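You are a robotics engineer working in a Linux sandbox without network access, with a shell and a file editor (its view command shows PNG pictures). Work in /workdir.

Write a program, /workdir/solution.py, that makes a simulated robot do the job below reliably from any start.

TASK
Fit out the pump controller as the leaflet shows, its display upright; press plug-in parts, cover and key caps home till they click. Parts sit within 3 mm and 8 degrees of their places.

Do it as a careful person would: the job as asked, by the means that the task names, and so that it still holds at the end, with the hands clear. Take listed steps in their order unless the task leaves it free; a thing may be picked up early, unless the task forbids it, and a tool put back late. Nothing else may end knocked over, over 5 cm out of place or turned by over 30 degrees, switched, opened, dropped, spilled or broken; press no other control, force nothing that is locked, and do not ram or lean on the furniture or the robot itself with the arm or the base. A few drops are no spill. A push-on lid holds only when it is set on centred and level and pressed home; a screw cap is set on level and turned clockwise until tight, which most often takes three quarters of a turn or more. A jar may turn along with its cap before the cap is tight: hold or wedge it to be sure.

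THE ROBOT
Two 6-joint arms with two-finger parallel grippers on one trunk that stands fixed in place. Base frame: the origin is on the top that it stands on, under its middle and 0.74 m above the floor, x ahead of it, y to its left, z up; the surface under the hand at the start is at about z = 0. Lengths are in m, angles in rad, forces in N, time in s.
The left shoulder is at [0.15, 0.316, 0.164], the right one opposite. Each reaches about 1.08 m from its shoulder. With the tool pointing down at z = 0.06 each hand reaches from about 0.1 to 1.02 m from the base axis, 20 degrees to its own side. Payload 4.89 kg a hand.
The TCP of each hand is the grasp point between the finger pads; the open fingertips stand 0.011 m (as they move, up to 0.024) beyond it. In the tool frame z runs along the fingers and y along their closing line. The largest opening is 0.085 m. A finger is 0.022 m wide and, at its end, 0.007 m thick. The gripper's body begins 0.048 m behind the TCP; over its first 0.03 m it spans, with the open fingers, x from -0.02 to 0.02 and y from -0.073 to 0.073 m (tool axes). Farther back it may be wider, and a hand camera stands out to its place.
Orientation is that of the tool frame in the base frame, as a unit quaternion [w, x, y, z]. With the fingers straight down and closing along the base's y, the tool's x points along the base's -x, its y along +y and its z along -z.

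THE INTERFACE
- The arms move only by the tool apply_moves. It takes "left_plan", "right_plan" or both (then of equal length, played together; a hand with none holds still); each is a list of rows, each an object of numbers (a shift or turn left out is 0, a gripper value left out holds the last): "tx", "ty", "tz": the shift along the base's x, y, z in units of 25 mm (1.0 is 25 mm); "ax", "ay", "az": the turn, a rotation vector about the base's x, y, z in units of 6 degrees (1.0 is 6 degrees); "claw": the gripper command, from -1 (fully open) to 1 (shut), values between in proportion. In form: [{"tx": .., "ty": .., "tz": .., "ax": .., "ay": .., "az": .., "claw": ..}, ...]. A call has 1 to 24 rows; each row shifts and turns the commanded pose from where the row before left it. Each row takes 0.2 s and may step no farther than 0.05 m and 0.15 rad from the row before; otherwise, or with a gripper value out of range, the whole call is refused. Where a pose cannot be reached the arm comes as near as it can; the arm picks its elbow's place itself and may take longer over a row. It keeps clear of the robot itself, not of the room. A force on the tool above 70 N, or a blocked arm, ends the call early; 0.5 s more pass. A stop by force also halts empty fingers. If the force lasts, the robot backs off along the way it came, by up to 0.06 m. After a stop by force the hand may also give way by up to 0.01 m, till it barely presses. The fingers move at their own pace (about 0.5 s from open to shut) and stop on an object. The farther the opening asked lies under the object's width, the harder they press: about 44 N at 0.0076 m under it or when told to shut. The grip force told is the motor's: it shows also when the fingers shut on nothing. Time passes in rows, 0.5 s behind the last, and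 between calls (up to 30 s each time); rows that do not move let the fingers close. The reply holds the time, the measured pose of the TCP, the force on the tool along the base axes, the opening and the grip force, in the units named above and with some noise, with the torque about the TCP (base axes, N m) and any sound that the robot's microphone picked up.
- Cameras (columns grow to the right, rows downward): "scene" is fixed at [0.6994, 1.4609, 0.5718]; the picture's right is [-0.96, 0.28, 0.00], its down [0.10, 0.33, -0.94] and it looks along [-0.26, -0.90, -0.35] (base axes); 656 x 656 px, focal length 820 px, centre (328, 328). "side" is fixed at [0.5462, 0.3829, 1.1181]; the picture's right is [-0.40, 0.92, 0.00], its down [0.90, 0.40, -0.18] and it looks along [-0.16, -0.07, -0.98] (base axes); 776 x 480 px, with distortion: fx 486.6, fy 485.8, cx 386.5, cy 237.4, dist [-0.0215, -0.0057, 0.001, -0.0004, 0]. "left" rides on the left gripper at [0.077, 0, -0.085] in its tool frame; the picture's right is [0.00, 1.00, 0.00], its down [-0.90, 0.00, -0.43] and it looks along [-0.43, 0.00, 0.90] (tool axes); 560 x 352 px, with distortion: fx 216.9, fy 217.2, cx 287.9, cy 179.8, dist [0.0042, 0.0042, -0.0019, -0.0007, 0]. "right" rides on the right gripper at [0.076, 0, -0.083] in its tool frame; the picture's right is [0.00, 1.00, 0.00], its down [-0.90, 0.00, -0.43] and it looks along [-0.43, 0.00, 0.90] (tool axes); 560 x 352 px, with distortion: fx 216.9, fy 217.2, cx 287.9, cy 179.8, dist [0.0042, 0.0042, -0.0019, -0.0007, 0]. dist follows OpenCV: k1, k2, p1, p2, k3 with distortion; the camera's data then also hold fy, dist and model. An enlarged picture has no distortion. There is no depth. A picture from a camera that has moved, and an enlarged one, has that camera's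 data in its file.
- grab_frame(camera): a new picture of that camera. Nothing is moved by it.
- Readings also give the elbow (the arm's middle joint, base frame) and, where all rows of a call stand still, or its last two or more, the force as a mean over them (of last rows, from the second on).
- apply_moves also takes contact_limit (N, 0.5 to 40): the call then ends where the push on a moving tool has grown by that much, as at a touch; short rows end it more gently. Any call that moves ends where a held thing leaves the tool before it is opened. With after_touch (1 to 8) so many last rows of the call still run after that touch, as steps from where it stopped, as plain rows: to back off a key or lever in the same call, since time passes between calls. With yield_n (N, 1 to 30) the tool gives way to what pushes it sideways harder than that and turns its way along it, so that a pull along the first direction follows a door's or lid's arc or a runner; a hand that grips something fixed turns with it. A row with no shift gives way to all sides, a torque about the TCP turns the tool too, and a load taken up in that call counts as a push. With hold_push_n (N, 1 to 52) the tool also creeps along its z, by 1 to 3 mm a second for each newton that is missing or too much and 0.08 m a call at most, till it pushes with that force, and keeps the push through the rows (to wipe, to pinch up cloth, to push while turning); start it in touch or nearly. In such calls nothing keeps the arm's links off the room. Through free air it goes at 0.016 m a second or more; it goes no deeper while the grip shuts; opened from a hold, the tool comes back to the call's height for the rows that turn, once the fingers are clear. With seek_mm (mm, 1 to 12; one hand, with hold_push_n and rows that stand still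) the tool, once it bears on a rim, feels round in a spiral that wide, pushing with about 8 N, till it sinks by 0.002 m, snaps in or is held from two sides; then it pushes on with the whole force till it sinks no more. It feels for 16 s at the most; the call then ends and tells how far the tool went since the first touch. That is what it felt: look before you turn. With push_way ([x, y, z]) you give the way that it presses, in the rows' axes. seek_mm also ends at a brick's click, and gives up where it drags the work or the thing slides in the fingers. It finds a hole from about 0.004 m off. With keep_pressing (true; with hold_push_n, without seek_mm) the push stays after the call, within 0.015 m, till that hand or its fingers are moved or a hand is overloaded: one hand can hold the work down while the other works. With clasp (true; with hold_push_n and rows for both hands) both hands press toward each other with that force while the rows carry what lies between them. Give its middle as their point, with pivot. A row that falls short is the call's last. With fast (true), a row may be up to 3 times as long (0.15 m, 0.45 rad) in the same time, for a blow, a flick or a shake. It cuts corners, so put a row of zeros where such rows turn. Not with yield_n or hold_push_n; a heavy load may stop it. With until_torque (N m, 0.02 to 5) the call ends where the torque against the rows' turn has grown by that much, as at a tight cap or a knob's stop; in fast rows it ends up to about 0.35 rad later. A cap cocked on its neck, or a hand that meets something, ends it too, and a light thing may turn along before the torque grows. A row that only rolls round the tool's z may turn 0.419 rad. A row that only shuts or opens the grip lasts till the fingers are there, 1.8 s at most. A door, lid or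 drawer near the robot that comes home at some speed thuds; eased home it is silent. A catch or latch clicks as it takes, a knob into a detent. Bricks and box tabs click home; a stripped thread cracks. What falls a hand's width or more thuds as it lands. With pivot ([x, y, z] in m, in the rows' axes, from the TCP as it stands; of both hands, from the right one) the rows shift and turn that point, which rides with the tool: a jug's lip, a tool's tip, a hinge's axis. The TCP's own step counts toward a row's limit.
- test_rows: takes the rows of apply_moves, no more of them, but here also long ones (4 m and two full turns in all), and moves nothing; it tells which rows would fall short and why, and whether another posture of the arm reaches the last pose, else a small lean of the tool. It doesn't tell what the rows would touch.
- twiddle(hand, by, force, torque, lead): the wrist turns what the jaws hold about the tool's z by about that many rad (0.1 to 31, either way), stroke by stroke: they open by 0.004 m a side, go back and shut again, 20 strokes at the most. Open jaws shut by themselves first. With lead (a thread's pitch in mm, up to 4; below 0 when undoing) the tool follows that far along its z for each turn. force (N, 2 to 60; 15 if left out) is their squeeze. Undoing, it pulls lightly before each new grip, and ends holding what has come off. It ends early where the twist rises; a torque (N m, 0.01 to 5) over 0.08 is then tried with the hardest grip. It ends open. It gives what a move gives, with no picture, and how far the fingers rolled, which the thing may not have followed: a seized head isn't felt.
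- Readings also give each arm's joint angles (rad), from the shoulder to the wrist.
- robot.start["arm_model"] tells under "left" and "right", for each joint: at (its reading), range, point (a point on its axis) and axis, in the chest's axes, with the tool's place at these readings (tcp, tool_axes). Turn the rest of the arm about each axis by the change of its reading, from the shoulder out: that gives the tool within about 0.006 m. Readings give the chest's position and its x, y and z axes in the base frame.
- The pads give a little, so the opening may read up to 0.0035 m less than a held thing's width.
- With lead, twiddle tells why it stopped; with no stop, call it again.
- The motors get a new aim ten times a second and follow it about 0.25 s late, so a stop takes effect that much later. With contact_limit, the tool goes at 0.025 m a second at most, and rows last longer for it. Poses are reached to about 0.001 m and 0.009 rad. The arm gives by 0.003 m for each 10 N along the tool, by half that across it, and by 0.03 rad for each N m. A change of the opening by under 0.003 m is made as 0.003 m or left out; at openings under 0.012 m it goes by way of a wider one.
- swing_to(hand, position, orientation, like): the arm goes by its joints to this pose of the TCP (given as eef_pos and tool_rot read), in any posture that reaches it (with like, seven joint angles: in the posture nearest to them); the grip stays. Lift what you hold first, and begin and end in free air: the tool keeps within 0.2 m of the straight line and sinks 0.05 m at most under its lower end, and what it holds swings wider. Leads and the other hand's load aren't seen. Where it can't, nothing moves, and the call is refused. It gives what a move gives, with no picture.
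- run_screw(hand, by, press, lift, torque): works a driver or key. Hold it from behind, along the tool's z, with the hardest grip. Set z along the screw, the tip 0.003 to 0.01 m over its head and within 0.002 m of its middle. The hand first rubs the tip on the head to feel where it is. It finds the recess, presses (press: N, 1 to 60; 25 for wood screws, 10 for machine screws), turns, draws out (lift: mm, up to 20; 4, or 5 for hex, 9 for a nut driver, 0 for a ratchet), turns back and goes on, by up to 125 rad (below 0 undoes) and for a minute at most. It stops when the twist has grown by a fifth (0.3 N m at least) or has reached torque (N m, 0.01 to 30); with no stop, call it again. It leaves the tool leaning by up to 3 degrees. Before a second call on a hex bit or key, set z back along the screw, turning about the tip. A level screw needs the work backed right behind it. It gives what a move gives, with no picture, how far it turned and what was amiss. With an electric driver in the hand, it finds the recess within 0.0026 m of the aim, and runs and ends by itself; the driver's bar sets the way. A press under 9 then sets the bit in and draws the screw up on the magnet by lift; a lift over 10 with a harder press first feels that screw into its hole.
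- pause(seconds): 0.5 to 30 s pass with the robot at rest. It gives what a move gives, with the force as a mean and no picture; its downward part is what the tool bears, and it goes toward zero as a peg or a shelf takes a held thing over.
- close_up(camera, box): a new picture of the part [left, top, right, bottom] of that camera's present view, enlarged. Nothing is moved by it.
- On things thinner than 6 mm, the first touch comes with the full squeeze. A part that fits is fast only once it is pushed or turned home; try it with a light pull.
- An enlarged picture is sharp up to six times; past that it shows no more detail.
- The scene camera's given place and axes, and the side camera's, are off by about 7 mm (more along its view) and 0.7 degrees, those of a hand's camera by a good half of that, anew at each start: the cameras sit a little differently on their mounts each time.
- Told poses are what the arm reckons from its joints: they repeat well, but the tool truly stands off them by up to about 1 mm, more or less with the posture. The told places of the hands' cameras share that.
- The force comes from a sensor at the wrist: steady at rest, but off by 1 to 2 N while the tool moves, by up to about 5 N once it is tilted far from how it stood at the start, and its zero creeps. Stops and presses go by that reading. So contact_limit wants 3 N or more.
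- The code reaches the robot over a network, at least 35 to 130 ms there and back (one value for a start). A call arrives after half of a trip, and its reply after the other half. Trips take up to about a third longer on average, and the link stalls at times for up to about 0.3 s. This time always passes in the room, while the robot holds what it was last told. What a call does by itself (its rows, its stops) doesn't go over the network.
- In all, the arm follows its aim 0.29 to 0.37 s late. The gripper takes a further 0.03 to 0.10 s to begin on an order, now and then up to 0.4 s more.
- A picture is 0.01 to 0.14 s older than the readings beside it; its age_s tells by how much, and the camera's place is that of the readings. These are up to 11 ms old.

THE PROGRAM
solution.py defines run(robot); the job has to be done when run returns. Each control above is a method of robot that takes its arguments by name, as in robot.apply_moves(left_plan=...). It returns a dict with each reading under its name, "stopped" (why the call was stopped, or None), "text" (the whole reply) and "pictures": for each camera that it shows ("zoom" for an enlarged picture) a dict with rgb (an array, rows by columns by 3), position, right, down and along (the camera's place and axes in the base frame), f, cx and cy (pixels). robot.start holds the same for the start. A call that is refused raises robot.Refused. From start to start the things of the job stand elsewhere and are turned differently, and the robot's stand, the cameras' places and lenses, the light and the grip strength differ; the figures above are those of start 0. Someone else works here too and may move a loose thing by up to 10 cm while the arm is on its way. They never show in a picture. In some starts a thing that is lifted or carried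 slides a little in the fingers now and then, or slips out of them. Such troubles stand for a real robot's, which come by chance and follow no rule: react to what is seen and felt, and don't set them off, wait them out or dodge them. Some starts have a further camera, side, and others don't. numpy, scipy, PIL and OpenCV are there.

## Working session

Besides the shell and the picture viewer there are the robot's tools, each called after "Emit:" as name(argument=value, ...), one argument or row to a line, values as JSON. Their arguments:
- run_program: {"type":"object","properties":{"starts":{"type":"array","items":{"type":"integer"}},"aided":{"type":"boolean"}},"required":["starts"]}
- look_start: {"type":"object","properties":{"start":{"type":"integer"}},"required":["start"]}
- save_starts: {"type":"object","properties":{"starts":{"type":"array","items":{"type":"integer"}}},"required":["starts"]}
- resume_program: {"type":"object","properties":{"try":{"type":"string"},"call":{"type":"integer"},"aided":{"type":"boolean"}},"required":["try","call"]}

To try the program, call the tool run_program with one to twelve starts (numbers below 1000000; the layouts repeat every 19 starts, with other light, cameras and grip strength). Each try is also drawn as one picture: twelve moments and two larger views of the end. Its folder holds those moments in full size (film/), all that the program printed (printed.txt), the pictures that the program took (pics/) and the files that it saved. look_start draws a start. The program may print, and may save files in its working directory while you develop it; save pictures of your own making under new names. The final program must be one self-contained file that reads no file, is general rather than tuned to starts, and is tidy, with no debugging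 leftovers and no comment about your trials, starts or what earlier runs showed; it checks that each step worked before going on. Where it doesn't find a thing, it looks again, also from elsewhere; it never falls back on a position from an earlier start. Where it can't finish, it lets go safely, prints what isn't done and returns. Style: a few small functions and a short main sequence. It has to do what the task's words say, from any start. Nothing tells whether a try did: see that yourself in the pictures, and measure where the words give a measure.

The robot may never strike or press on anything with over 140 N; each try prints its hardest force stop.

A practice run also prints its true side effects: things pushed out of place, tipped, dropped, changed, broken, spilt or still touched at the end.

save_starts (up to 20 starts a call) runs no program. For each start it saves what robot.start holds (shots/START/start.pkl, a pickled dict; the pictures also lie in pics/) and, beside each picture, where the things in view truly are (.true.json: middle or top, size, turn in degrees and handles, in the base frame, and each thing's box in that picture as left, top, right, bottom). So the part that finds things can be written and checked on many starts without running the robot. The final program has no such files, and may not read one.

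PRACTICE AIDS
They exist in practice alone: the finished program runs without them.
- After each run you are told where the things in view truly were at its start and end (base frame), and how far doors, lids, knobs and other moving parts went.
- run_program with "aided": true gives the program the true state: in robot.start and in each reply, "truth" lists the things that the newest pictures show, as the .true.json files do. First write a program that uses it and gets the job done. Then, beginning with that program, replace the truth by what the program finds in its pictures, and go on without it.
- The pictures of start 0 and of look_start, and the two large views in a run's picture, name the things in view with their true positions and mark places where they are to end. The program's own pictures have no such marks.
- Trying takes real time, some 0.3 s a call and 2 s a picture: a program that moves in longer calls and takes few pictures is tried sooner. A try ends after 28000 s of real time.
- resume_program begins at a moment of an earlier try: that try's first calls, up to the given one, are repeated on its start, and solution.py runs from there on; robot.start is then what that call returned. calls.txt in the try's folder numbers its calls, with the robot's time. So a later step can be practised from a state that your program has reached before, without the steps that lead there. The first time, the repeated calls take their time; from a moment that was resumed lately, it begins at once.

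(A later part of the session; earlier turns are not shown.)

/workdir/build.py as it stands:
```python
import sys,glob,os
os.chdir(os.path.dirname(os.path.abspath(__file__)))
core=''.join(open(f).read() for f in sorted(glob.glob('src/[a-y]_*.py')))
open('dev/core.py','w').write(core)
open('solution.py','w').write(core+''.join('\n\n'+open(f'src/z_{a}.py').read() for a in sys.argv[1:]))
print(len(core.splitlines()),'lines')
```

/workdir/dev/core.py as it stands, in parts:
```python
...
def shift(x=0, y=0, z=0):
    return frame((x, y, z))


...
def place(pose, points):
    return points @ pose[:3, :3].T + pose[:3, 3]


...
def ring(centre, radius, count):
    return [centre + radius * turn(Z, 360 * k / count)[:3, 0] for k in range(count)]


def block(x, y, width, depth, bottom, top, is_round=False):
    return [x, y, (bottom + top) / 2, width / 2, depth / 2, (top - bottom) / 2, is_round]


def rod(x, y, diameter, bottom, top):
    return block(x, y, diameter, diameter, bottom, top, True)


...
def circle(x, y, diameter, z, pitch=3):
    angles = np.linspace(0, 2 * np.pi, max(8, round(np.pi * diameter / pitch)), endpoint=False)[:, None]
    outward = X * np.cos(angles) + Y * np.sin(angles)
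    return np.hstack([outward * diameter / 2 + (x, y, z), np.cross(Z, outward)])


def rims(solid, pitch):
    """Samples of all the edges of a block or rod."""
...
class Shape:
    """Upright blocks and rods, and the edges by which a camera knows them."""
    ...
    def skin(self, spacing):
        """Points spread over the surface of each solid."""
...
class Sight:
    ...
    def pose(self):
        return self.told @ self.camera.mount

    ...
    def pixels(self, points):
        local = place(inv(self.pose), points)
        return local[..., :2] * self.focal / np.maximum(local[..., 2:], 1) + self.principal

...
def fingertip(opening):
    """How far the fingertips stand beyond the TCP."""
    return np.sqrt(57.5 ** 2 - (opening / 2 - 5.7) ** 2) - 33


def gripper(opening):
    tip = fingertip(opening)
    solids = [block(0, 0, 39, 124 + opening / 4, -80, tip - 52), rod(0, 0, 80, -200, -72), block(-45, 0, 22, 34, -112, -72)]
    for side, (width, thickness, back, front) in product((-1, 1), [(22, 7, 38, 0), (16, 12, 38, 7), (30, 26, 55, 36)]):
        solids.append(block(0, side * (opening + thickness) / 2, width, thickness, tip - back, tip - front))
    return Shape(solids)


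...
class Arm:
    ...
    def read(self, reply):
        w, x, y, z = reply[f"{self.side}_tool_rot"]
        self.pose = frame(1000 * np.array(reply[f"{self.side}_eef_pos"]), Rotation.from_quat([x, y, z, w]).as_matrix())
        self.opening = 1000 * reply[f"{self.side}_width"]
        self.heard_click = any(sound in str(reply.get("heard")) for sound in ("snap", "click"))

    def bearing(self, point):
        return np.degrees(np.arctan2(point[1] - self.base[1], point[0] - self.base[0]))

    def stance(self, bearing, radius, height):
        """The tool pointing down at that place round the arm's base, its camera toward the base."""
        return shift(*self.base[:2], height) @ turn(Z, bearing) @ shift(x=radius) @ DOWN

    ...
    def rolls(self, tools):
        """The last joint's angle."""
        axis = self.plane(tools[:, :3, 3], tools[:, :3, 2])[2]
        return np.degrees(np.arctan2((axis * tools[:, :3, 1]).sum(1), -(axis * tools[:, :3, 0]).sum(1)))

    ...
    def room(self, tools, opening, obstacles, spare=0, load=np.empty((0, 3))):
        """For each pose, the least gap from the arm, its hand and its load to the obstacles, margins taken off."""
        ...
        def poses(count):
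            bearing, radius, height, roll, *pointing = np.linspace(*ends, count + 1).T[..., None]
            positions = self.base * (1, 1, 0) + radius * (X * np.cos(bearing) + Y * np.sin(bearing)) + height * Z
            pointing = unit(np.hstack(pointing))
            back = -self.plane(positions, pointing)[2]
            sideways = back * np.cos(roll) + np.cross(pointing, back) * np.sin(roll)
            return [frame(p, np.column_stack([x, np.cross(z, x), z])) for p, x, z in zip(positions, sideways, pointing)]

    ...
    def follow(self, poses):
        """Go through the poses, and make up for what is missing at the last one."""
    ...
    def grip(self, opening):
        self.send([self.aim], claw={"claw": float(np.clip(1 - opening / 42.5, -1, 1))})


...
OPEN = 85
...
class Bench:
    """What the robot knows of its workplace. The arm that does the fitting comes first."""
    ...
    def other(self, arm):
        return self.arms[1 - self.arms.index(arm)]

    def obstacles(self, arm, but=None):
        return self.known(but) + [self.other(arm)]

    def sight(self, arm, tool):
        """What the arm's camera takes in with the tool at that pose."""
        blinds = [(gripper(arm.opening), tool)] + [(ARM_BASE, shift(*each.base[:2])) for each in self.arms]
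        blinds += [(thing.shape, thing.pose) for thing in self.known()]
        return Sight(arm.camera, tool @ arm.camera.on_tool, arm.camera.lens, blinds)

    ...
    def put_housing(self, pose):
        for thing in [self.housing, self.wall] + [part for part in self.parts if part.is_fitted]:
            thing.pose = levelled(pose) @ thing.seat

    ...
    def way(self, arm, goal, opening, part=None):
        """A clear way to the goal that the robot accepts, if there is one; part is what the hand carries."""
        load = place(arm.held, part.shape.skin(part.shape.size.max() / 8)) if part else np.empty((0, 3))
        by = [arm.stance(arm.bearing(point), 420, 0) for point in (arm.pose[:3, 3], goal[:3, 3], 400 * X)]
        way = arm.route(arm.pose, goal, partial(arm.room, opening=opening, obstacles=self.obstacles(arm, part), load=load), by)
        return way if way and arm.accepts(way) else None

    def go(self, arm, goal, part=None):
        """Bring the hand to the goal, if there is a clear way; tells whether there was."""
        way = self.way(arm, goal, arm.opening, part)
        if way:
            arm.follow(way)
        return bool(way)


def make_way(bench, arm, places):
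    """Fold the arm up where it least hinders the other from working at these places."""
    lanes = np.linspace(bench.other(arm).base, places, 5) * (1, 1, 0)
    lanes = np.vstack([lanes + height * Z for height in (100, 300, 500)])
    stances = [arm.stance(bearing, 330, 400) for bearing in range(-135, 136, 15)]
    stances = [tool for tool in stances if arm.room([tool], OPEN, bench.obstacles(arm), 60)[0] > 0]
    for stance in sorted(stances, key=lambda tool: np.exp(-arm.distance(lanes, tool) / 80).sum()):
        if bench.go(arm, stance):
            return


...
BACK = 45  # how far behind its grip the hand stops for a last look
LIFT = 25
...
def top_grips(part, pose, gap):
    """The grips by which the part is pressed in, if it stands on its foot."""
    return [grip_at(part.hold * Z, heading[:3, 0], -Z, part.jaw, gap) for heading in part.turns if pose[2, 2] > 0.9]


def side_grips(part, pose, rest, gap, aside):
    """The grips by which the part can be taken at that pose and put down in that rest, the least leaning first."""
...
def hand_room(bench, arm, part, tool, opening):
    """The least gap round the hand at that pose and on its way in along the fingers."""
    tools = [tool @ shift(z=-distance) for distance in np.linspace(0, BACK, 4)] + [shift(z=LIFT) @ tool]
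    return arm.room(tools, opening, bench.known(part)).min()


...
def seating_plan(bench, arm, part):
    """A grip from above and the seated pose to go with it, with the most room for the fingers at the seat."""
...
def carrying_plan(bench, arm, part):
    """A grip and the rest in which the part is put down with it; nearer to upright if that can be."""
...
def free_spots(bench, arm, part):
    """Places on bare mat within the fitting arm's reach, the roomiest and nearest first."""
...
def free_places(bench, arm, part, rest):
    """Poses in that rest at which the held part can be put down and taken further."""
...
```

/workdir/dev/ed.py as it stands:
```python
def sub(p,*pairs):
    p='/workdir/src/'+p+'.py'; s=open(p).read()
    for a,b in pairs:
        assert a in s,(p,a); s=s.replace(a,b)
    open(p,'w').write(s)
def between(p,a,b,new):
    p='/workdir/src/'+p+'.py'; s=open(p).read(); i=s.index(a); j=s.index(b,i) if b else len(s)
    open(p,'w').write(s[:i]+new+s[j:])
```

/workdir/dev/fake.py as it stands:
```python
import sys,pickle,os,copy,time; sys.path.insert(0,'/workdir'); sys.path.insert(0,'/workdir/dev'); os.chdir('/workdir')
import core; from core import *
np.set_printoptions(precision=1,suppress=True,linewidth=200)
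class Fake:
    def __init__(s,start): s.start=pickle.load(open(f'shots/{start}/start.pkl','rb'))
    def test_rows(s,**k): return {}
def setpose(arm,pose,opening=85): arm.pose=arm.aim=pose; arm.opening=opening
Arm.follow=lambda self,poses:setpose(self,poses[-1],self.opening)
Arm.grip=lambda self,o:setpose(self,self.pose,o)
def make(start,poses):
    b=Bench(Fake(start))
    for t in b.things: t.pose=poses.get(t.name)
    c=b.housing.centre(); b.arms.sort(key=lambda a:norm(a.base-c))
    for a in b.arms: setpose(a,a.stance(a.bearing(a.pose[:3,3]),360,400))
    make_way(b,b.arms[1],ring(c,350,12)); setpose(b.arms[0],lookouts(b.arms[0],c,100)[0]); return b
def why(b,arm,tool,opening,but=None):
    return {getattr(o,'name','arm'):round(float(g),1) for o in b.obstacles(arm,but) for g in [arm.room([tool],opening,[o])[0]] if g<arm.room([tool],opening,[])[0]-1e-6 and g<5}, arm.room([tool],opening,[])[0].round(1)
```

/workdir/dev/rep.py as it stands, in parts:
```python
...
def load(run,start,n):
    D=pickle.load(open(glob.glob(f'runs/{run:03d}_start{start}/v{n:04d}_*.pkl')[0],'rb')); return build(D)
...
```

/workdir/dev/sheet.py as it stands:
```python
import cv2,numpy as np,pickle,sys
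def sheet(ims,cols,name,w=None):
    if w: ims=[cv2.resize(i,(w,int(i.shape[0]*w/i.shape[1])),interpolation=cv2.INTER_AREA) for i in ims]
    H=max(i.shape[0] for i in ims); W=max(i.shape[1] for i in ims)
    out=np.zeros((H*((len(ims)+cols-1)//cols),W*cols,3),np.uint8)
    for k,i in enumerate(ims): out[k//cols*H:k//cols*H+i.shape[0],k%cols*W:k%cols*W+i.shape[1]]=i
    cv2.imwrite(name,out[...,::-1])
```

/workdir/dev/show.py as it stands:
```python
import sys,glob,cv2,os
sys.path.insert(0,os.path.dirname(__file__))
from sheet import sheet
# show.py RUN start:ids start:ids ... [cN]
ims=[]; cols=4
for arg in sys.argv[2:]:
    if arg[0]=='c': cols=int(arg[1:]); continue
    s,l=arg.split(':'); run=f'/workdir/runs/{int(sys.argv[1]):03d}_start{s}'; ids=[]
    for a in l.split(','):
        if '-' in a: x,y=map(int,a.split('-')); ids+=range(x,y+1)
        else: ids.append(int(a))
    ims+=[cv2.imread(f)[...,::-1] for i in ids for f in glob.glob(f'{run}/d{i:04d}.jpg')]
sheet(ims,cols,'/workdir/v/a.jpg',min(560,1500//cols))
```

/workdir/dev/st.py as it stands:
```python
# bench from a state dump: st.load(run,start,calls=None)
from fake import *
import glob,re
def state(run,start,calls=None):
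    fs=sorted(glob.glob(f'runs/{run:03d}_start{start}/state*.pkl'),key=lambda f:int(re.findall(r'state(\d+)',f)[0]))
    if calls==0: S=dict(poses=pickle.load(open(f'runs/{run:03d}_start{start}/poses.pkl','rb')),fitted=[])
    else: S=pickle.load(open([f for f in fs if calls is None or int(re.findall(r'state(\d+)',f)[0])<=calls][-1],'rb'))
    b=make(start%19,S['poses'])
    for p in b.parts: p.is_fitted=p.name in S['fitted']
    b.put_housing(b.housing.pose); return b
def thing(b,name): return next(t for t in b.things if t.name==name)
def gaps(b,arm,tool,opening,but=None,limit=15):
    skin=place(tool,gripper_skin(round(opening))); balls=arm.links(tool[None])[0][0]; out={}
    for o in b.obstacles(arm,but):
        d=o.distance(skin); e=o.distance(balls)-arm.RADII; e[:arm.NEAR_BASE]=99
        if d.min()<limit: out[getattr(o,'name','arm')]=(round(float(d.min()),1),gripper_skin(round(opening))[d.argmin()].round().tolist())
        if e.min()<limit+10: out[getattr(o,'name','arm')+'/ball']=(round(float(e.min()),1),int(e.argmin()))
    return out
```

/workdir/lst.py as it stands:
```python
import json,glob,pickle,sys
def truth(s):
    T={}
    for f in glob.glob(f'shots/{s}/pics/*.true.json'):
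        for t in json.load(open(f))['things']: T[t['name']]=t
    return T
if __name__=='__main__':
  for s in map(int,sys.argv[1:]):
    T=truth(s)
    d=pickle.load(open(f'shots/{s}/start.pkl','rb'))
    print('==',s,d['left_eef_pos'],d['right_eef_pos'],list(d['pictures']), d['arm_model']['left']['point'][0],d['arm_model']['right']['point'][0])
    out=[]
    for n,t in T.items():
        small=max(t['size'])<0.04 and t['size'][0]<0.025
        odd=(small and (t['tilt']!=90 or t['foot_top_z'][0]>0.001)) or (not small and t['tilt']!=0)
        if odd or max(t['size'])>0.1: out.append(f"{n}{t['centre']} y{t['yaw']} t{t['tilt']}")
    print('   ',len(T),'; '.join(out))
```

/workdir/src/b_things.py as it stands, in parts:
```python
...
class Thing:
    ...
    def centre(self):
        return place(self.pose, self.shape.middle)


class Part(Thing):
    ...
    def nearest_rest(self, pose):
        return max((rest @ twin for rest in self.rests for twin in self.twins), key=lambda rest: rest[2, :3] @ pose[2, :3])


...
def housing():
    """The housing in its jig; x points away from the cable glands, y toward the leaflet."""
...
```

View /workdir/runs/017_start4/film.png

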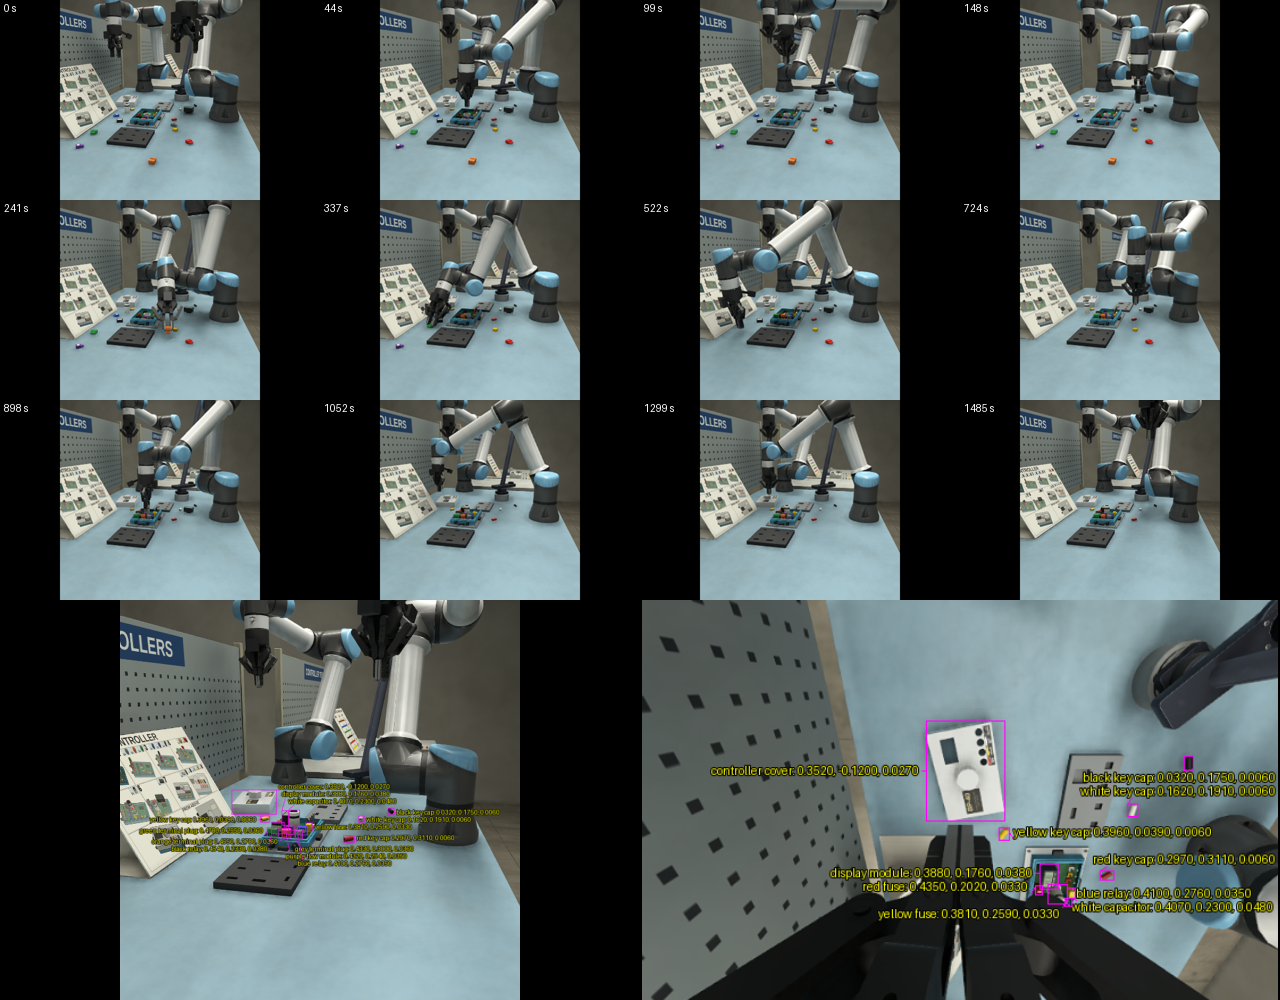

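```bash
cd /workdir; grep -n -E 'REFUSED|wide' runs/017_start4/log.txt | head -12 | cut -c1-150; cd dev; python3 - <<'E'
from st import *
import rep
b=state(17,4); p=thing(b,'cover'); arm=b.arms[0]
D=rep.load(17,4,182); setpose(arm,D['views'][1].blinds[0][1],0); print(arm.pose.round(2)); p.pose=D['pose']
print(seating_plan(b,arm,p) is not None)
E
```

```text
1:[12|11] wide #1 left (407.0,517.1,399.5) -z off=0.0 yaw=-164.1
5:[58|43] wide #5 left (405.5,231.2,91.5) -z off=0.4 yaw=31.3
7:[61|46] wide #6 left (410.6,236.3,300.0) -z off=0.5 yaw=32.3
15:[67|56] wide #14 left (410.3,236.4,300.0) -z off=0.3 yaw=122.6
19:[72|62] wide #18 left (410.2,236.2,300.3) -z off=0.1 yaw=-147.4
20:[76|65] wide #19 left (409.5,235.5,300.9) -z off=0.2 yaw=-57.4
21:[85|69] wide #20 left (639.2,235.4,300.3) -z off=0.4 yaw=42.5
23:[88|73] wide #22 left (524.7,434.5,300.5) -z off=0.1 yaw=62.0
25:[91|77] wide #24 left (357.2,438.4,300.8) -z off=0.2 yaw=63.5
27:[94|81] wide #26 left (409.4,235.8,300.7) -z off=0.1 yaw=32.4
44:[109|100] wide #43 left (409.2,236.1,300.0) -z off=0.1 yaw=122.4
48:[115|107] wide #47 left (412.8,236.0,300.0) -z off=0.1 yaw=-147.7
[[  -1.    -0.1    0.   407.8]
 [  -0.1    1.     0.  -121.9]
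 [  -0.    -0.    -1.   106. ]
 [   0.     0.     0.     1. ]]
True
```

```bash
cd /workdir; sed -n 1,16p runs/017_start4/calls.txt | tr '\n' ';'; cd dev; python3 - <<'E'
from st import *
P=pickle.load(open('runs/017_start4/poses.pkl','rb'))
b=Bench(Fake(4)); 
for a in b.arms:
    print(a.side,a.pose[:3,3],a.bearing(a.pose[:3,3]),a.base); a.grip(0); a.follow([shift(z=400 - a.pose[2, 3]) @ a.pose]); print(b.go(a, a.stance(a.bearing(a.pose[:3, 3]), 360, 400)))
b.put_housing(P['housing']); c=b.housing.centre(); make_way(b,b.arms[1],ring(c,350,12)); print(b.arms[1].pose[:3,3])
arm=b.arms[1]
print([(k,arm.room([arm.stance(k,330,400)],OPEN,b.obstacles(arm),60)[0].round()) for k in range(-135,136,15)])
E
```

```text
1 1.4 s apply_moves;2 2.7 s apply_moves;3 2.8 s test_rows;4 4.7 s apply_moves;5 6.3 s apply_moves;6 7.6 s apply_moves;7 7.7 s test_rows;8 10.4 s apply_moves;9 10.5 s test_rows;10 12.0 s apply_moves;11 12.1 s close_up;12 12.3 s close_up;13 12.7 s close_up;14 13.3 s close_up;15 14.1 s test_rows;16 15.6 s apply_moves;left [412.6 519.2 346.9] 15.71334346135677 [ 60.  420.  164.1]
True
right [474.2  18.  313.3] 46.59972446765058 [  60.  -420.   164.1]
True
[ 293.3 -186.7  400. ]
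[(-135, np.float64(46.0)), (-120, np.float64(-33.0)), (-105, np.float64(-110.0)), (-90, np.float64(-160.0)), (-75, np.float64(-160.0)), (-60, np.float64(-159.0)), (-45, np.float64(-157.0)), (-30, np.float64(-160.0)), (-15, np.float64(-159.0)), (0, np.float64(-159.0)), (15, np.float64(-111.0)), (30, np.float64(-34.0)), (45, np.float64(49.0)), (60, np.float64(44.0)), (75, np.float64(-29.0)), (90, np.float64(-29.0)), (105, np.float64(-35.0)), (120, np.float64(-29.0)), (135, np.float64(-44.0))]
```

```bash
cd /workdir; grep -A14 'DONE cover' runs/017_start13/log.txt | cut -c1-200; cat dev/plan.py; grep -A8 'DONE black key' runs/017_start2/log.txt | cut -c1-200;
```

```text
[1044|776] DONE cover cpu 79
[1061|784] locate black key cap left True ['#174', '#175'] [0.9, 0.89] (124.7,-139.5,6.0) +x off=0.0 yaw=100.9 moved [1.3, 1.1, -0.0] [0.0, 0.0, 0.2]
[1061|784] seating_plan black key cap left False 0.0s
[1072|794] take black key cap left #176 a=0.97 seen [0.2, -0.5, 0.0] [-0.0, -0.0, 0.0] width 12.5/12/24 tool (122.1,-129.6,51.6) -z off=0.2 yaw=100.9 held [1.2, 0.0, -0.1] [-0.0, 0.1, -0.1]
[1072|794] MISHAP in put_down there is no room to put it down
[1103|796] hold True #177 a=0.93 slid [-0.2, -0.0, -0.1] [-0.0, -0.0, 0.0] w=12.5
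[1103|796] MISHAP in put_down there is no room to put it down
[1134|798] hold True #178 a=0.95 slid [0.0, -0.1, -0.0] [0.0, -0.0, -0.0] w=12.5
[1134|798] MISHAP in put_down there is no room to put it down
[1166|800] hold True #179 a=0.96 slid [0.0, -0.0, -0.0] [0.0, -0.0, 0.1] w=12.5
[1166|800] MISHAP in put_down there is no room to put it down
[1197|802] hold True #180 a=0.95 slid [0.0, -0.0, -0.0] [0.0, -0.0, 0.1] w=12.5
[1197|802] MISHAP in put_down there is no room to put it down
[1228|804] hold True #181 a=0.95 slid [0.0, -0.0, -0.0] [0.0, -0.0, 0.1] w=12.5
[1228|804] MISHAP in put_down there is no room to put it down
# offline planning test on the layouts
from fake import *
from lst import truth
N={'grey plug':'grey terminal plug','orange plug':'orange terminal plug','green plug':'green terminal plug','flow module':'purple flow module','capacitor':'white capacitor','display':'display module','cover':'controller cover'}
def layout(s,rng=None):
    T=truth(s); P={}
    hy=-90 if s==2 else -135
    hc=np.array(T['controller housing']['centre'])*1000 if 'controller housing' in T else np.array([412,235,0.]) if s!=2 else np.array([370,-270,0.])
    if 'controller housing' in T: hy=T['controller housing']['yaw']
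    H=shift(*hc[:2])@turn(Z,hy)@shift(x=7.5); P['housing']=H
    H0=shift(406.8,230.6)@turn(Z,-135)
    P['black holder']=H@inv(H0)@shift(566.1,389.8)@turn(Z,-135); P['grey holder']=H@inv(H0)@shift(211.9,92.8)@turn(Z,-135)
    lf=furnishings()[0]
    if 'controller leaflet' in T:
        t=T['controller leaflet']; P['leaflet']=shift(*np.array(t['centre'][:2])*1000)@turn(Z,t['yaw'])@lf.rests[0]
    else: P['leaflet']=H@inv(H0)@shift(662,131)@turn(Z,-133)@lf.rests[0]
    for p in parts_in_order():
        t=T.get(N.get(p.name,p.name))
        if t is None: print('no truth',s,p.name); continue
        c=np.array(t['centre'])*1000
        if t['tilt']<45:
            P[p.name]=shift(*c[:2],max(0,c[2]-p.shape.size[2]/2) if t['foot_top_z'][0]>0.002 else 0)@turn(Z,t['yaw']+(90 if p.name=='display' else 0))
        else:
            hz=t['yaw']+(-90 if 'fuse' in p.name else 180); r=p.rests[1]
            P[p.name]=shift(*c[:2])@turn(Z,hz-np.degrees(np.arctan2(r[1,2],r[0,2])))@r
    return P
def sim(s):
    b=make(s,layout(s)); b.put_housing(b.housing.pose); out=[]; t0=time.process_time()
    core.calibrate=lambda b,a:None
    Bench.look=lambda b,a,*k:b.sight(a,a.pose)
    for part in b.parts:
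        if part.pose is None: continue
        steps=''; arm=b.arms[0]; t1=time.process_time()
        try:
            n=len(close_views(b,arm,part))
            if n<2: steps+=f'v{n}'
            for k in range(5):
                arm=b.arms[0]; plan=seating_plan(b,arm,part)
                if plan:
                    g,seat=plan; setpose(arm,shift(z=LIFT)@part.pose@g.hand,g.width); arm.held=inv(g.hand)
                    if not b.go(arm,shift(z=entry_height(b,part,seat)+14)@b.housing.pose@seat@g.hand,part): raise Mishap('no way to seat')
                    setpose(arm,b.housing.pose@seat@g.hand@shift(z=-BACK),g.width+5); arm.held=None; part.is_fitted=True; b.put_housing(b.housing.pose); steps+='S'; break
                plan=carrying_plan(b,arm,part)
                if not plan:
                    arm=b.arms[1]; take_over(b,arm,[part.centre(),b.housing.centre()]); plan=carrying_plan(b,arm,part); steps+='h'
                if not plan: raise Mishap('no grip')
                g,rest=plan; setpose(arm,shift(z=LIFT)@part.pose@g.hand,g.width); arm.held=inv(g.hand)
                for pose in islice(free_places(b,arm,part,rest),40):
                    if b.go(arm,shift(z=LIFT)@pose@g.hand,part): break
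                else: raise Mishap('no place')
                part.pose=pose; setpose(arm,pose@g.hand@shift(z=-BACK),g.width+12); arm.held=None
                steps+=('U' if rest[2,2]>.9 else 'L')+('' if g.opening-g.width>6 else "'")
                if arm is not b.arms[0]: take_over(b,b.arms[0],ring(b.housing.centre(),350,12))
            else: raise Mishap('loop')
        except Mishap as e:
            steps+=f'!{e} {part.name}@{part.centre().round()}'; part.is_fitted=True; b.put_housing(b.housing.pose)
            for a in b.arms: a.held=None; setpose(a,a.stance(a.bearing(a.pose[:3,3]),360,400))
            take_over(b,b.arms[0],ring(b.housing.centre(),350,12))
        dt=time.process_time()-t1
        out.append(steps+(f'({dt:.0f}s)' if dt>4 else ''))
    print(s,' '.join(out),f'{time.process_time()-t0:.0f}s',flush=True)
if __name__=='__main__':
    for s in map(int,sys.argv[1:]): sim(s)
[1028|768] DONE black key cap cpu 81
[1036|775] locate white key cap right True ['#168', '#169'] [0.88, 0.99] (259.4,-328.1,6.0) +x off=0.0 yaw=55.0 moved [-0.8, -0.6, -0.0] [0.0, -0.0, 0.5]
[1036|775] seating_plan white key cap right False 0.0s
[1036|775] carrying_plan white key cap right False 7.5s
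[1053|779] REFUSED left (444.7,-307.3,244.5) -z off=0.0 yaw=-96.4
[1053|780] REFUSED left (375.1,-299.5,119.5) -z off=0.0 yaw=-6.4
[1053|781] REFUSED left (375.1,-299.5,119.5) -z off=0.0 yaw=-96.4
[1053|781] MISHAP in calibrate the housing is not seen well enough
[1069|790] locate white key cap right True ['#170', '#171'] [0.92, 0.99] (260.1,-327.8,6.0) +x off=0.0 yaw=55.3 moved [0.7, 0.2, -0.0] [0.0, 0.0, 0.3]
```

```bash
cd /workdir; python3 - <<'E'
import sys; sys.path.insert(0,'dev')
from ed import *
sub('e_bench',('[arm.stance(bearing, 330, 400) for bearing in range(-135, 136, 15)]','[arm.stance(bearing, 330, height) for bearing in range(-105, 106, 15) for height in (400, 560)]'))
s=open('dev/fake.py').read()
s=s.replace("    c=b.housing.centre();","    b.put_housing(b.housing.pose); c=b.housing.centre();")
open('dev/fake.py','w').write(s)
E
python3 build.py dev; cd dev; cat > p5.py <<'E'
from st import *
def diag(b,part,ai,n=5):
    arm=b.arms[ai]
    if ai: make_way(b,b.arms[0],[part.centre(),b.housing.centre()])
    print(part.name,part.centre(),part.pose[:3,2],'other',b.other(arm).pose[:3,3])
    def show(g):
        t=part.pose@g.hand; r=hand_room(b,arm,part,t,g.opening)
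        return r,(t[:3,2].round(2).tolist(),t[:3,0].round(2).tolist(),g.width,gaps(b,arm,t,g.opening,part,6),r.round(1),'self',arm.room([t],g.opening,[]).round(),arm.rolls(t[None]).round(),[b.way(arm,x,g.opening) is not None for x in (t@shift(z=-BACK),shift(z=LIFT)@t)] if r>0 else '')
    for rest in (part.rests[0],part.nearest_rest(part.pose)):
        R=sorted([show(g) for g in (*top_grips(part,part.pose,5),*side_grips(part,part.pose,rest,5,0))],key=lambda x:-x[0])
        for r in R[:n]: print(*r[1])
        print()
    plan=carrying_plan(b,arm,part)
    if plan:
        g,rest=plan; print('plan',show(g)[1],rest[2,:3]); setpose(arm,shift(z=LIFT)@part.pose@g.hand,g.width); arm.held=inv(g.hand)
        print('spots',len(free_spots(b,arm,part))); t=time.time()
        for pose in islice(free_places(b,arm,part,rest),5): print(pose[:3,3],pose[:3,2],b.way(arm,shift(z=LIFT)@pose@g.hand,g.width,part) is not None,round(time.time()-t,1))
        load = place(arm.held, part.shape.skin(part.shape.size.max() / 8))
        for h in (0,30,80,150,250,350): print(h,arm.room([shift(z=h)@arm.pose],g.width,b.obstacles(arm,part),12,load).round(1),gaps(b,arm,shift(z=h)@arm.pose,g.width,part),end='; ')
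if __name__=='__main__':
    b=state(int(sys.argv[1]),int(sys.argv[2])); diag(b,thing(b,sys.argv[3]),int(sys.argv[4]))
E
python3 p5.py 17 2 'white key cap' 0; echo; python3 p5.py 17 2 'white key cap' 1; echo;  python3 p5.py 17 13 'black key cap' 0
```

```text
1380 lines
white key cap [ 267.8 -316.9    6. ] [ 0.6  0.8 -0. ] other [-25.3 738.7 560. ]
[-0.41, -0.58, -0.71] [0.41, 0.58, -0.71] 12.0 {'housing': (0.2, [6.0, 64.0, -28.0]), 'housing/ball': (-10.3, 18), 'grey plug/ball': (-0.8, 18), 'orange plug/ball': (4.8, 18), 'yellow fuse': (-0.8, [20.0, 50.0, -41.0]), 'capacitor': (-0.7, [20.0, 64.0, -67.0]), 'cover': (-14.1, [20.0, 64.0, -41.0]), 'cover/ball': (-13.8, 18)} -23.8 self [1.] [154.] 
[-0.41, -0.58, -0.71] [-0.41, -0.58, 0.71] 12.0 {'housing': (0.2, [-7.0, -64.0, -28.0]), 'grey plug': (-2.1, [-56.0, -17.0, -85.0]), 'yellow fuse': (-0.8, [-20.0, -50.0, -41.0]), 'capacitor': (-0.7, [-20.0, -64.0, -67.0]), 'cover': (-14.1, [-20.0, -64.0, -41.0])} -23.8 self [1.] [-26.] 
[-0.48, -0.67, -0.57] [-0.33, -0.47, 0.82] 12.0 {'housing': (-2.3, [-20.0, -50.0, -28.0]), 'grey plug': (-2.9, [-45.0, -17.0, -85.0]), 'blue relay': (-0.8, [-28.0, -28.0, -72.0]), 'yellow fuse': (0.5, [-20.0, -50.0, -28.0]), 'capacitor': (-0.7, [-7.0, -64.0, -67.0]), 'cover': (-15.5, [-27.0, -27.0, -72.0]), 'cover/ball': (10.5, 17)} -25.9 self [1.] [-20.] 
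[-0.33, -0.47, -0.82] [0.48, 0.67, -0.57] 12.0 {'housing': (2.6, [20.0, 64.0, -28.0]), 'housing/ball': (6.5, 18), 'grey plug/ball': (-1.7, 18), 'orange plug/ball': (6.3, 18), 'yellow fuse': (3.3, [20.0, 50.0, -28.0]), 'capacitor': (2.6, [20.0, 64.0, -67.0]), 'cover': (-12.8, [6.0, 64.0, -28.0]), 'cover/ball': (-18.1, 18)} -28.1 self [1.] [147.] 

[-0.14, 0.1, -0.98] [-0.8, 0.57, 0.17] 26.0 {'cover': (-7.9, [-20.0, 66.0, -28.0])} -14.1 self [1.] [21.] 
[-0.14, 0.1, -0.98] [0.8, -0.57, -0.17] 26.0 {'cover': (-7.9, [20.0, -66.0, -28.0])} -14.1 self [1.] [-159.] 
[-0.1, -0.14, -0.98] [-0.57, -0.8, 0.17] 12.0 {'cover': (-8.2, [-20.0, -64.0, -28.0])} -14.4 self [1.] [-53.] 
[-0.1, -0.14, -0.98] [0.57, 0.8, -0.17] 12.0 {'cover': (-8.2, [20.0, 64.0, -28.0])} -14.4 self [1.] [127.] 
[-0.28, 0.2, -0.94] [-0.77, 0.55, 0.34] 26.0 {'yellow fuse': (5.0, [-20.0, 51.0, -28.0]), 'cover': (-11.7, [-20.0, 66.0, -28.0])} -17.9 self [1.] [17.] 


white key cap [ 267.8 -316.9    6. ] [ 0.6  0.8 -0. ] other [ -25.3 -738.9  560. ]
[-0.41, -0.58, -0.71] [0.41, 0.58, -0.71] 12.0 {'housing': (0.2, [6.0, 64.0, -28.0]), 'housing/ball': (-10.3, 18), 'grey plug/ball': (-0.8, 18), 'orange plug/ball': (4.8, 18), 'yellow fuse': (-0.8, [20.0, 50.0, -41.0]), 'capacitor': (-0.7, [20.0, 64.0, -67.0]), 'cover': (-14.1, [20.0, 64.0, -41.0]), 'cover/ball': (-13.8, 18)} -23.8 self [1.] [70.] 
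[-0.41, -0.58, -0.71] [-0.41, -0.58, 0.71] 12.0 {'housing': (0.2, [-7.0, -64.0, -28.0]), 'grey plug': (-2.1, [-56.0, -17.0, -85.0]), 'yellow fuse': (-0.8, [-20.0, -50.0, -41.0]), 'capacitor': (-0.7, [-20.0, -64.0, -67.0]), 'cover': (-14.1, [-20.0, -64.0, -41.0])} -23.8 self [1.] [-110.] 
[-0.48, -0.67, -0.57] [-0.33, -0.47, 0.82] 12.0 {'housing': (-2.3, [-20.0, -50.0, -28.0]), 'grey plug': (-2.9, [-45.0, -17.0, -85.0]), 'blue relay': (-0.8, [-28.0, -28.0, -72.0]), 'yellow fuse': (0.5, [-20.0, -50.0, -28.0]), 'capacitor': (-0.7, [-7.0, -64.0, -67.0]), 'cover': (-15.5, [-27.0, -27.0, -72.0]), 'cover/ball': (10.5, 17)} -25.9 self [1.] [-110.] 
[-0.33, -0.47, -0.82] [0.48, 0.67, -0.57] 12.0 {'housing': (2.6, [20.0, 64.0, -28.0]), 'housing/ball': (6.5, 18), 'grey plug/ball': (-1.7, 18), 'orange plug/ball': (6.3, 18), 'yellow fuse': (3.3, [20.0, 50.0, -28.0]), 'capacitor': (2.6, [20.0, 64.0, -67.0]), 'cover': (-12.8, [6.0, 64.0, -28.0]), 'cover/ball': (-18.1, 18)} -28.1 self [1.] [69.] 

[0.28, -0.2, -0.94] [0.77, -0.55, 0.34] 26.0 {} 1.4 self [1.] [149.] [False, False]
[0.28, -0.2, -0.94] [-0.77, 0.55, -0.34] 26.0 {} 1.4 self [1.] [-31.] [False, False]
[0.38, -0.27, -0.88] [0.72, -0.51, 0.47] 26.0 {} 1.3 self [1.] [149.] [True, True]
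[0.38, -0.27, -0.88] [-0.72, 0.51, -0.47] 26.0 {} 1.3 self [1.] [-31.] [True, True]
[0.47, -0.33, -0.82] [0.67, -0.48, 0.57] 26.0 {} 1.3 self [1.] [150.] [True, True]

plan ([0.38, -0.27, -0.88], [0.72, -0.51, 0.47], np.float64(26.0), {}, np.float64(2.0), 'self', array([2.]), array([149.]), [True, True]) [1. 0. 0.]
spots 60
[ 498.6 -288.3    6. ] [ 0.5 -0.9  0. ] True 0.5
[ 490.8 -243.8    6. ] [ 0.5 -0.9  0. ] True 1.0
[ 496.7 -265.7    6. ] [ 0.5 -0.9  0. ] True 1.7
[ 496.7 -310.8    6. ] [ 0.5 -0.9  0. ] True 2.1
[ 491.9 -315.6    6. ] [ 0.9 -0.5  0. ] True 2.5
0 [13.] {}; 30 [16.9] {}; 80 [33.9] {}; 150 [52.9] {}; 250 [-7.5] {'arm/ball': (2.5, 16)}; 350 [-24.7] {'arm': (-8.9, [0.0, 40.0, -200.0]), 'arm/ball': (-14.7, 17)}; 
black key cap [ 121.  -127.9    6. ] [-0.2  1.  -0. ] other [ 293.2 -186.5  560. ]
[0.11, -0.56, -0.82] [-0.15, 0.8, -0.57] 12.0 {'mast/ball': (-0.3, 15)} -10.6 self [1.] [11.] 
[0.13, -0.69, -0.71] [-0.13, 0.69, -0.71] 12.0 {'mast': (-2.5, [22.0, -33.0, -129.0]), 'mast/ball': (10.4, 17), 'grey holder/ball': (3.6, 18)} -19.1 self [1.] [11.] 
[0.15, -0.8, -0.57] [0.11, -0.56, 0.82] 12.0 {'mast': (-10.2, [-13.0, 38.0, -129.0]), 'mast/ball': (-13.9, 17)} -inf self [-inf] [-171.] 
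[0.13, -0.69, -0.71] [0.13, -0.69, 0.71] 12.0 {'mast': (-2.5, [-22.0, 33.0, -129.0]), 'mast/ball': (10.4, 17)} -inf self [-inf] [-169.] 

[0.0, -0.0, -1.0] [-0.98, -0.19, -0.0] 26.0 {} 1.4 self [1.] [-80.] [False, False]
[0.0, -0.0, -1.0] [0.98, 0.19, 0.0] 26.0 {} 1.4 self [1.] [100.] [False, False]
[-0.34, -0.06, -0.94] [-0.92, -0.17, 0.34] 26.0 {} 1.4 self [1.] [-70.] [True, True]
[-0.34, -0.06, -0.94] [0.92, 0.17, -0.34] 26.0 {} 1.4 self [1.] [110.] [True, True]
[-0.46, -0.09, -0.88] [-0.87, -0.16, 0.47] 26.0 {} 1.3 self [1.] [-65.] [True, True]

plan ([-0.06, 0.34, -0.94], [-0.17, 0.92, 0.34], np.float64(12.0), {}, np.float64(1.3), 'self', array([1.]), array([8.]), [True, True]) [1. 0. 0.]
spots 60
[317.3   9.6   6. ] [-0.9  0.5  0. ] True 0.1
[312.5  27.3   6. ] [-0.5 -0.9  0. ] True 0.3
[306.   29.1   6. ] [-0. -1.  0.] True 0.5
[299.5  27.3   6. ] [ 0.5 -0.9  0. ] True 0.7
[302.3 -23.4   6. ] [-0.5  0.9  0. ] True 0.8
0 [13.] {}; 30 [29.3] {}; 80 [29.3] {}; 150 [29.3] {}; 250 [-3.5] {'arm/ball': (6.5, 13)}; 350 [0.4] {'arm/ball': (10.4, 13)}; 
```

```bash
cd /workdir; python3 - <<'E'
import sys; sys.path.insert(0,'dev')
from ed import *
between('d_arm','def gripper(opening):','@cache','''def gripper(opening):
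    """Its shape in the tool's frame: body, linkage and fingers."""
    tip = fingertip(opening)
    solids = [rod(0, 0, 80, -200, -72), block(-45, 0, 22, 34, -112, -72)]
    for width, share, back, front in [(126, 0.26, 104, 70), (96, 0.64, 70, 58), (74, 0.88, 58, 46)]:
        solids.append(block(0, 0, 39, width + share * opening, tip - back, tip - front))
    for side, (width, thickness, back, front) in product((-1, 1), [(22, 7, 38, 0), (16, 12, 38, 7), (30, 26, 46, 36)]):
        solids.append(block(0, side * (opening + thickness) / 2, width, thickness, tip - back, tip - front))
    return Shape(solids)


''')
E
python3 build.py dev; cd dev; python3 - <<'E'
from fake import *
import json,glob
from sheet import sheet
ims=[]
# hand camera, shut (wide view of a run) and open (start picture)
b=Bench(Fake(0)); arm=b.arms[0]
for f,o in (('runs/017_start0/d0001.jpg',0),('shots/0/pics/000_left.png',85)):
    im=cv2.resize(cv2.imread(f)[...,::-1],None,fx=2,fy=2); im=(255*(im/255)**0.5).astype(np.uint8)
    s=b.sight(arm,arm.pose); g=gripper(o)
    for solid in np.column_stack([g.centres,g.halves,g.is_round])[2:]:
        for u,v in s.pixels(place(arm.pose,rims(solid,1.5)[:,:3]))*2: 
            if abs(u)<5000 and abs(v)<5000: cv2.circle(im,(int(u),int(v)),1,(255,0,255),-1)
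    ims.append(im[300:])
cv2.imwrite('v/a.jpg',np.vstack(ims)[...,::-1])
E
```

```text
1383 lines
```

View /workdir/v/a.jpg

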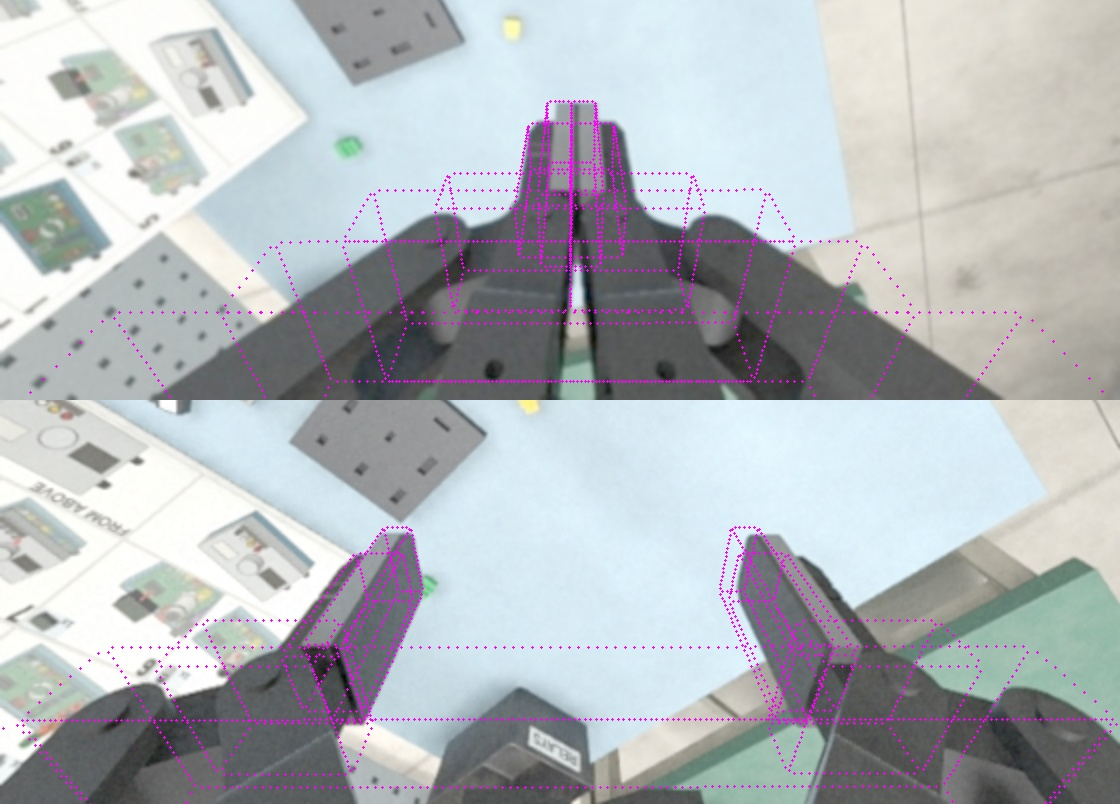

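```bash
cd /workdir; grep -B3 -A1 'does not lie' runs/017_start14/log.txt | grep -E 'locate|take .* #' | cut -c1-190;  grep -B3 -A1 'does not lie' runs/017_start0/log.txt | grep -E 'locate|take .* #' | cut -c1-190
```

```text
[1132|882] locate yellow key cap left True ['#193', '#194'] [0.67, 0.75] (205.8,350.0,6.0) +x off=0.0 yaw=31.3 moved [1.1, -0.5, -0.0] [0.0, -0.0, 0.4]
[1137|888] take yellow key cap left #195 a=0.99 seen [23.0, 13.8, 0.0] [0.0, 0.0, 179.7] width 24.0/12/24 tool (261.6,383.7,51.4) +x off=34.9 yaw=-148.5 held None
[1177|923] locate yellow key cap left True ['#200', '#201'] [0.94, 0.79] (405.6,433.5,6.0) +x off=0.0 yaw=120.9 moved [4.9, -27.2, 0.0] [0.1, -0.2, -179.3]
[1182|929] take yellow key cap left #202 a=0.93 seen [-13.1, 21.7, 0.1] [0.0, -0.0, -179.9] width 24.0/12/24 tool (379.0,476.6,65.6) -z off=34.7 yaw=121.0 held None
[1194|939] locate yellow key cap left True ['#203', '#204'] [0.93, 0.91] (405.7,433.9,6.0) +x off=0.0 yaw=121.2 moved [13.2, -21.3, -0.1] [0.0, -0.0, -179.8]
[1199|945] take yellow key cap left #205 a=0.93 seen [-13.2, 21.2, 0.1] [-0.0, 0.0, 179.8] width 24.0/12/24 tool (378.8,477.1,65.5) -z off=34.8 yaw=121.3 held None
[1211|955] locate yellow key cap left True ['#206', '#207'] [0.92, 0.93] (405.8,433.7,6.0) +x off=0.0 yaw=121.2 moved [13.3, -21.4, -0.1] [0.0, -0.0, -179.9]
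[1216|961] take yellow key cap left #208 a=0.94 seen [-13.0, 21.5, 0.1] [-0.0, 0.0, 180.0] width 24.0/12/24 tool (379.5,477.0,65.7) -z off=34.9 yaw=121.1 held None
[1229|971] locate yellow key cap left True ['#209', '#210'] [0.9, 1.0] (405.5,433.5,6.0) +x off=0.0 yaw=121.0 moved [12.8, -21.6, -0.1] [-0.0, 0.0, 179.8]
[1234|977] take yellow key cap left #211 a=0.91 seen [-13.3, 21.8, 0.1] [-0.0, 0.0, 180.0] width 24.0/12/24 tool (379.6,476.6,65.2) -z off=34.9 yaw=120.8 held None
[1286|930] locate black key cap left True ['#213', '#214'] [0.85, 0.86] (359.4,93.5,6.0) +x off=0.0 yaw=175.4 moved [-0.3, 1.2, -0.2] [0.1, 0.8, 7.5]
[1293|936] take black key cap left #215 a=0.78 seen [-27.5, 2.2, -0.0] [0.0, -0.0, -179.8] width 23.9/12/24 tool (308.4,97.9,64.8) -z off=34.9 yaw=175.6 held None
[1453|1052] locate white key cap left True ['#235', '#236'] [0.93, 0.73] (355.1,45.7,6.0) +x off=0.0 yaw=149.0 moved [1.2, 1.4, 0.4] [-0.2, 0.0, -1.1]
[1458|1058] take white key cap left #237 a=0.93 seen [-21.3, 13.2, 0.1] [0.0, -0.0, -179.8] width 23.9/12/24 tool (310.7,72.5,65.5) -z off=34.6 yaw=148.9 held None
[1501|1093] locate white key cap left True ['#242', '#243'] [0.83, 0.94] (345.6,38.3,6.0) +x off=0.0 yaw=119.4 moved [10.8, -23.6, 0.2] [0.2, 0.2, 179.5]
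[1507|1099] take white key cap left #244 a=0.93 seen [-12.1, 21.8, 0.1] [0.0, -0.0, -179.6] width 16.7/12/17 tool (320.0,83.0,65.1) -z off=34.8 yaw=119.5 held None
[1594|1164] locate yellow key cap left True ['#256', '#257'] [0.94, 0.96] (105.4,-61.6,6.0) +x off=0.0 yaw=-21.3 moved [-24.7, 10.3, -0.0] [0.0, -0.0, -163.4]
[1605|1171] take yellow key cap left #258 a=0.96 seen [23.8, -9.2, 0.1] [-0.0, 0.0, -179.8] width 23.9/12/24 tool (152.4,-80.9,65.3) -z off=35.0 yaw=-21.4 held None
[1664|1207] locate yellow key cap left True ['#263', '#264'] [0.91, 0.93] (345.1,39.8,6.0) +x off=0.0 yaw=120.7 moved [9.2, -24.2, -0.3] [-0.2, -0.0, -179.7]
[1670|1213] take yellow key cap left #265 a=0.93 seen [-12.9, 21.3, 0.1] [0.0, -0.0, -179.7] width 23.9/12/24 tool (318.6,83.8,64.9) -z off=35.3 yaw=120.2 held None
```

```bash
cd /workdir; python3 dev/show.py 17 14:193,194,195,203,204,205 0:213,214,215,242,243,244 c3
```

```text
(no output)
```

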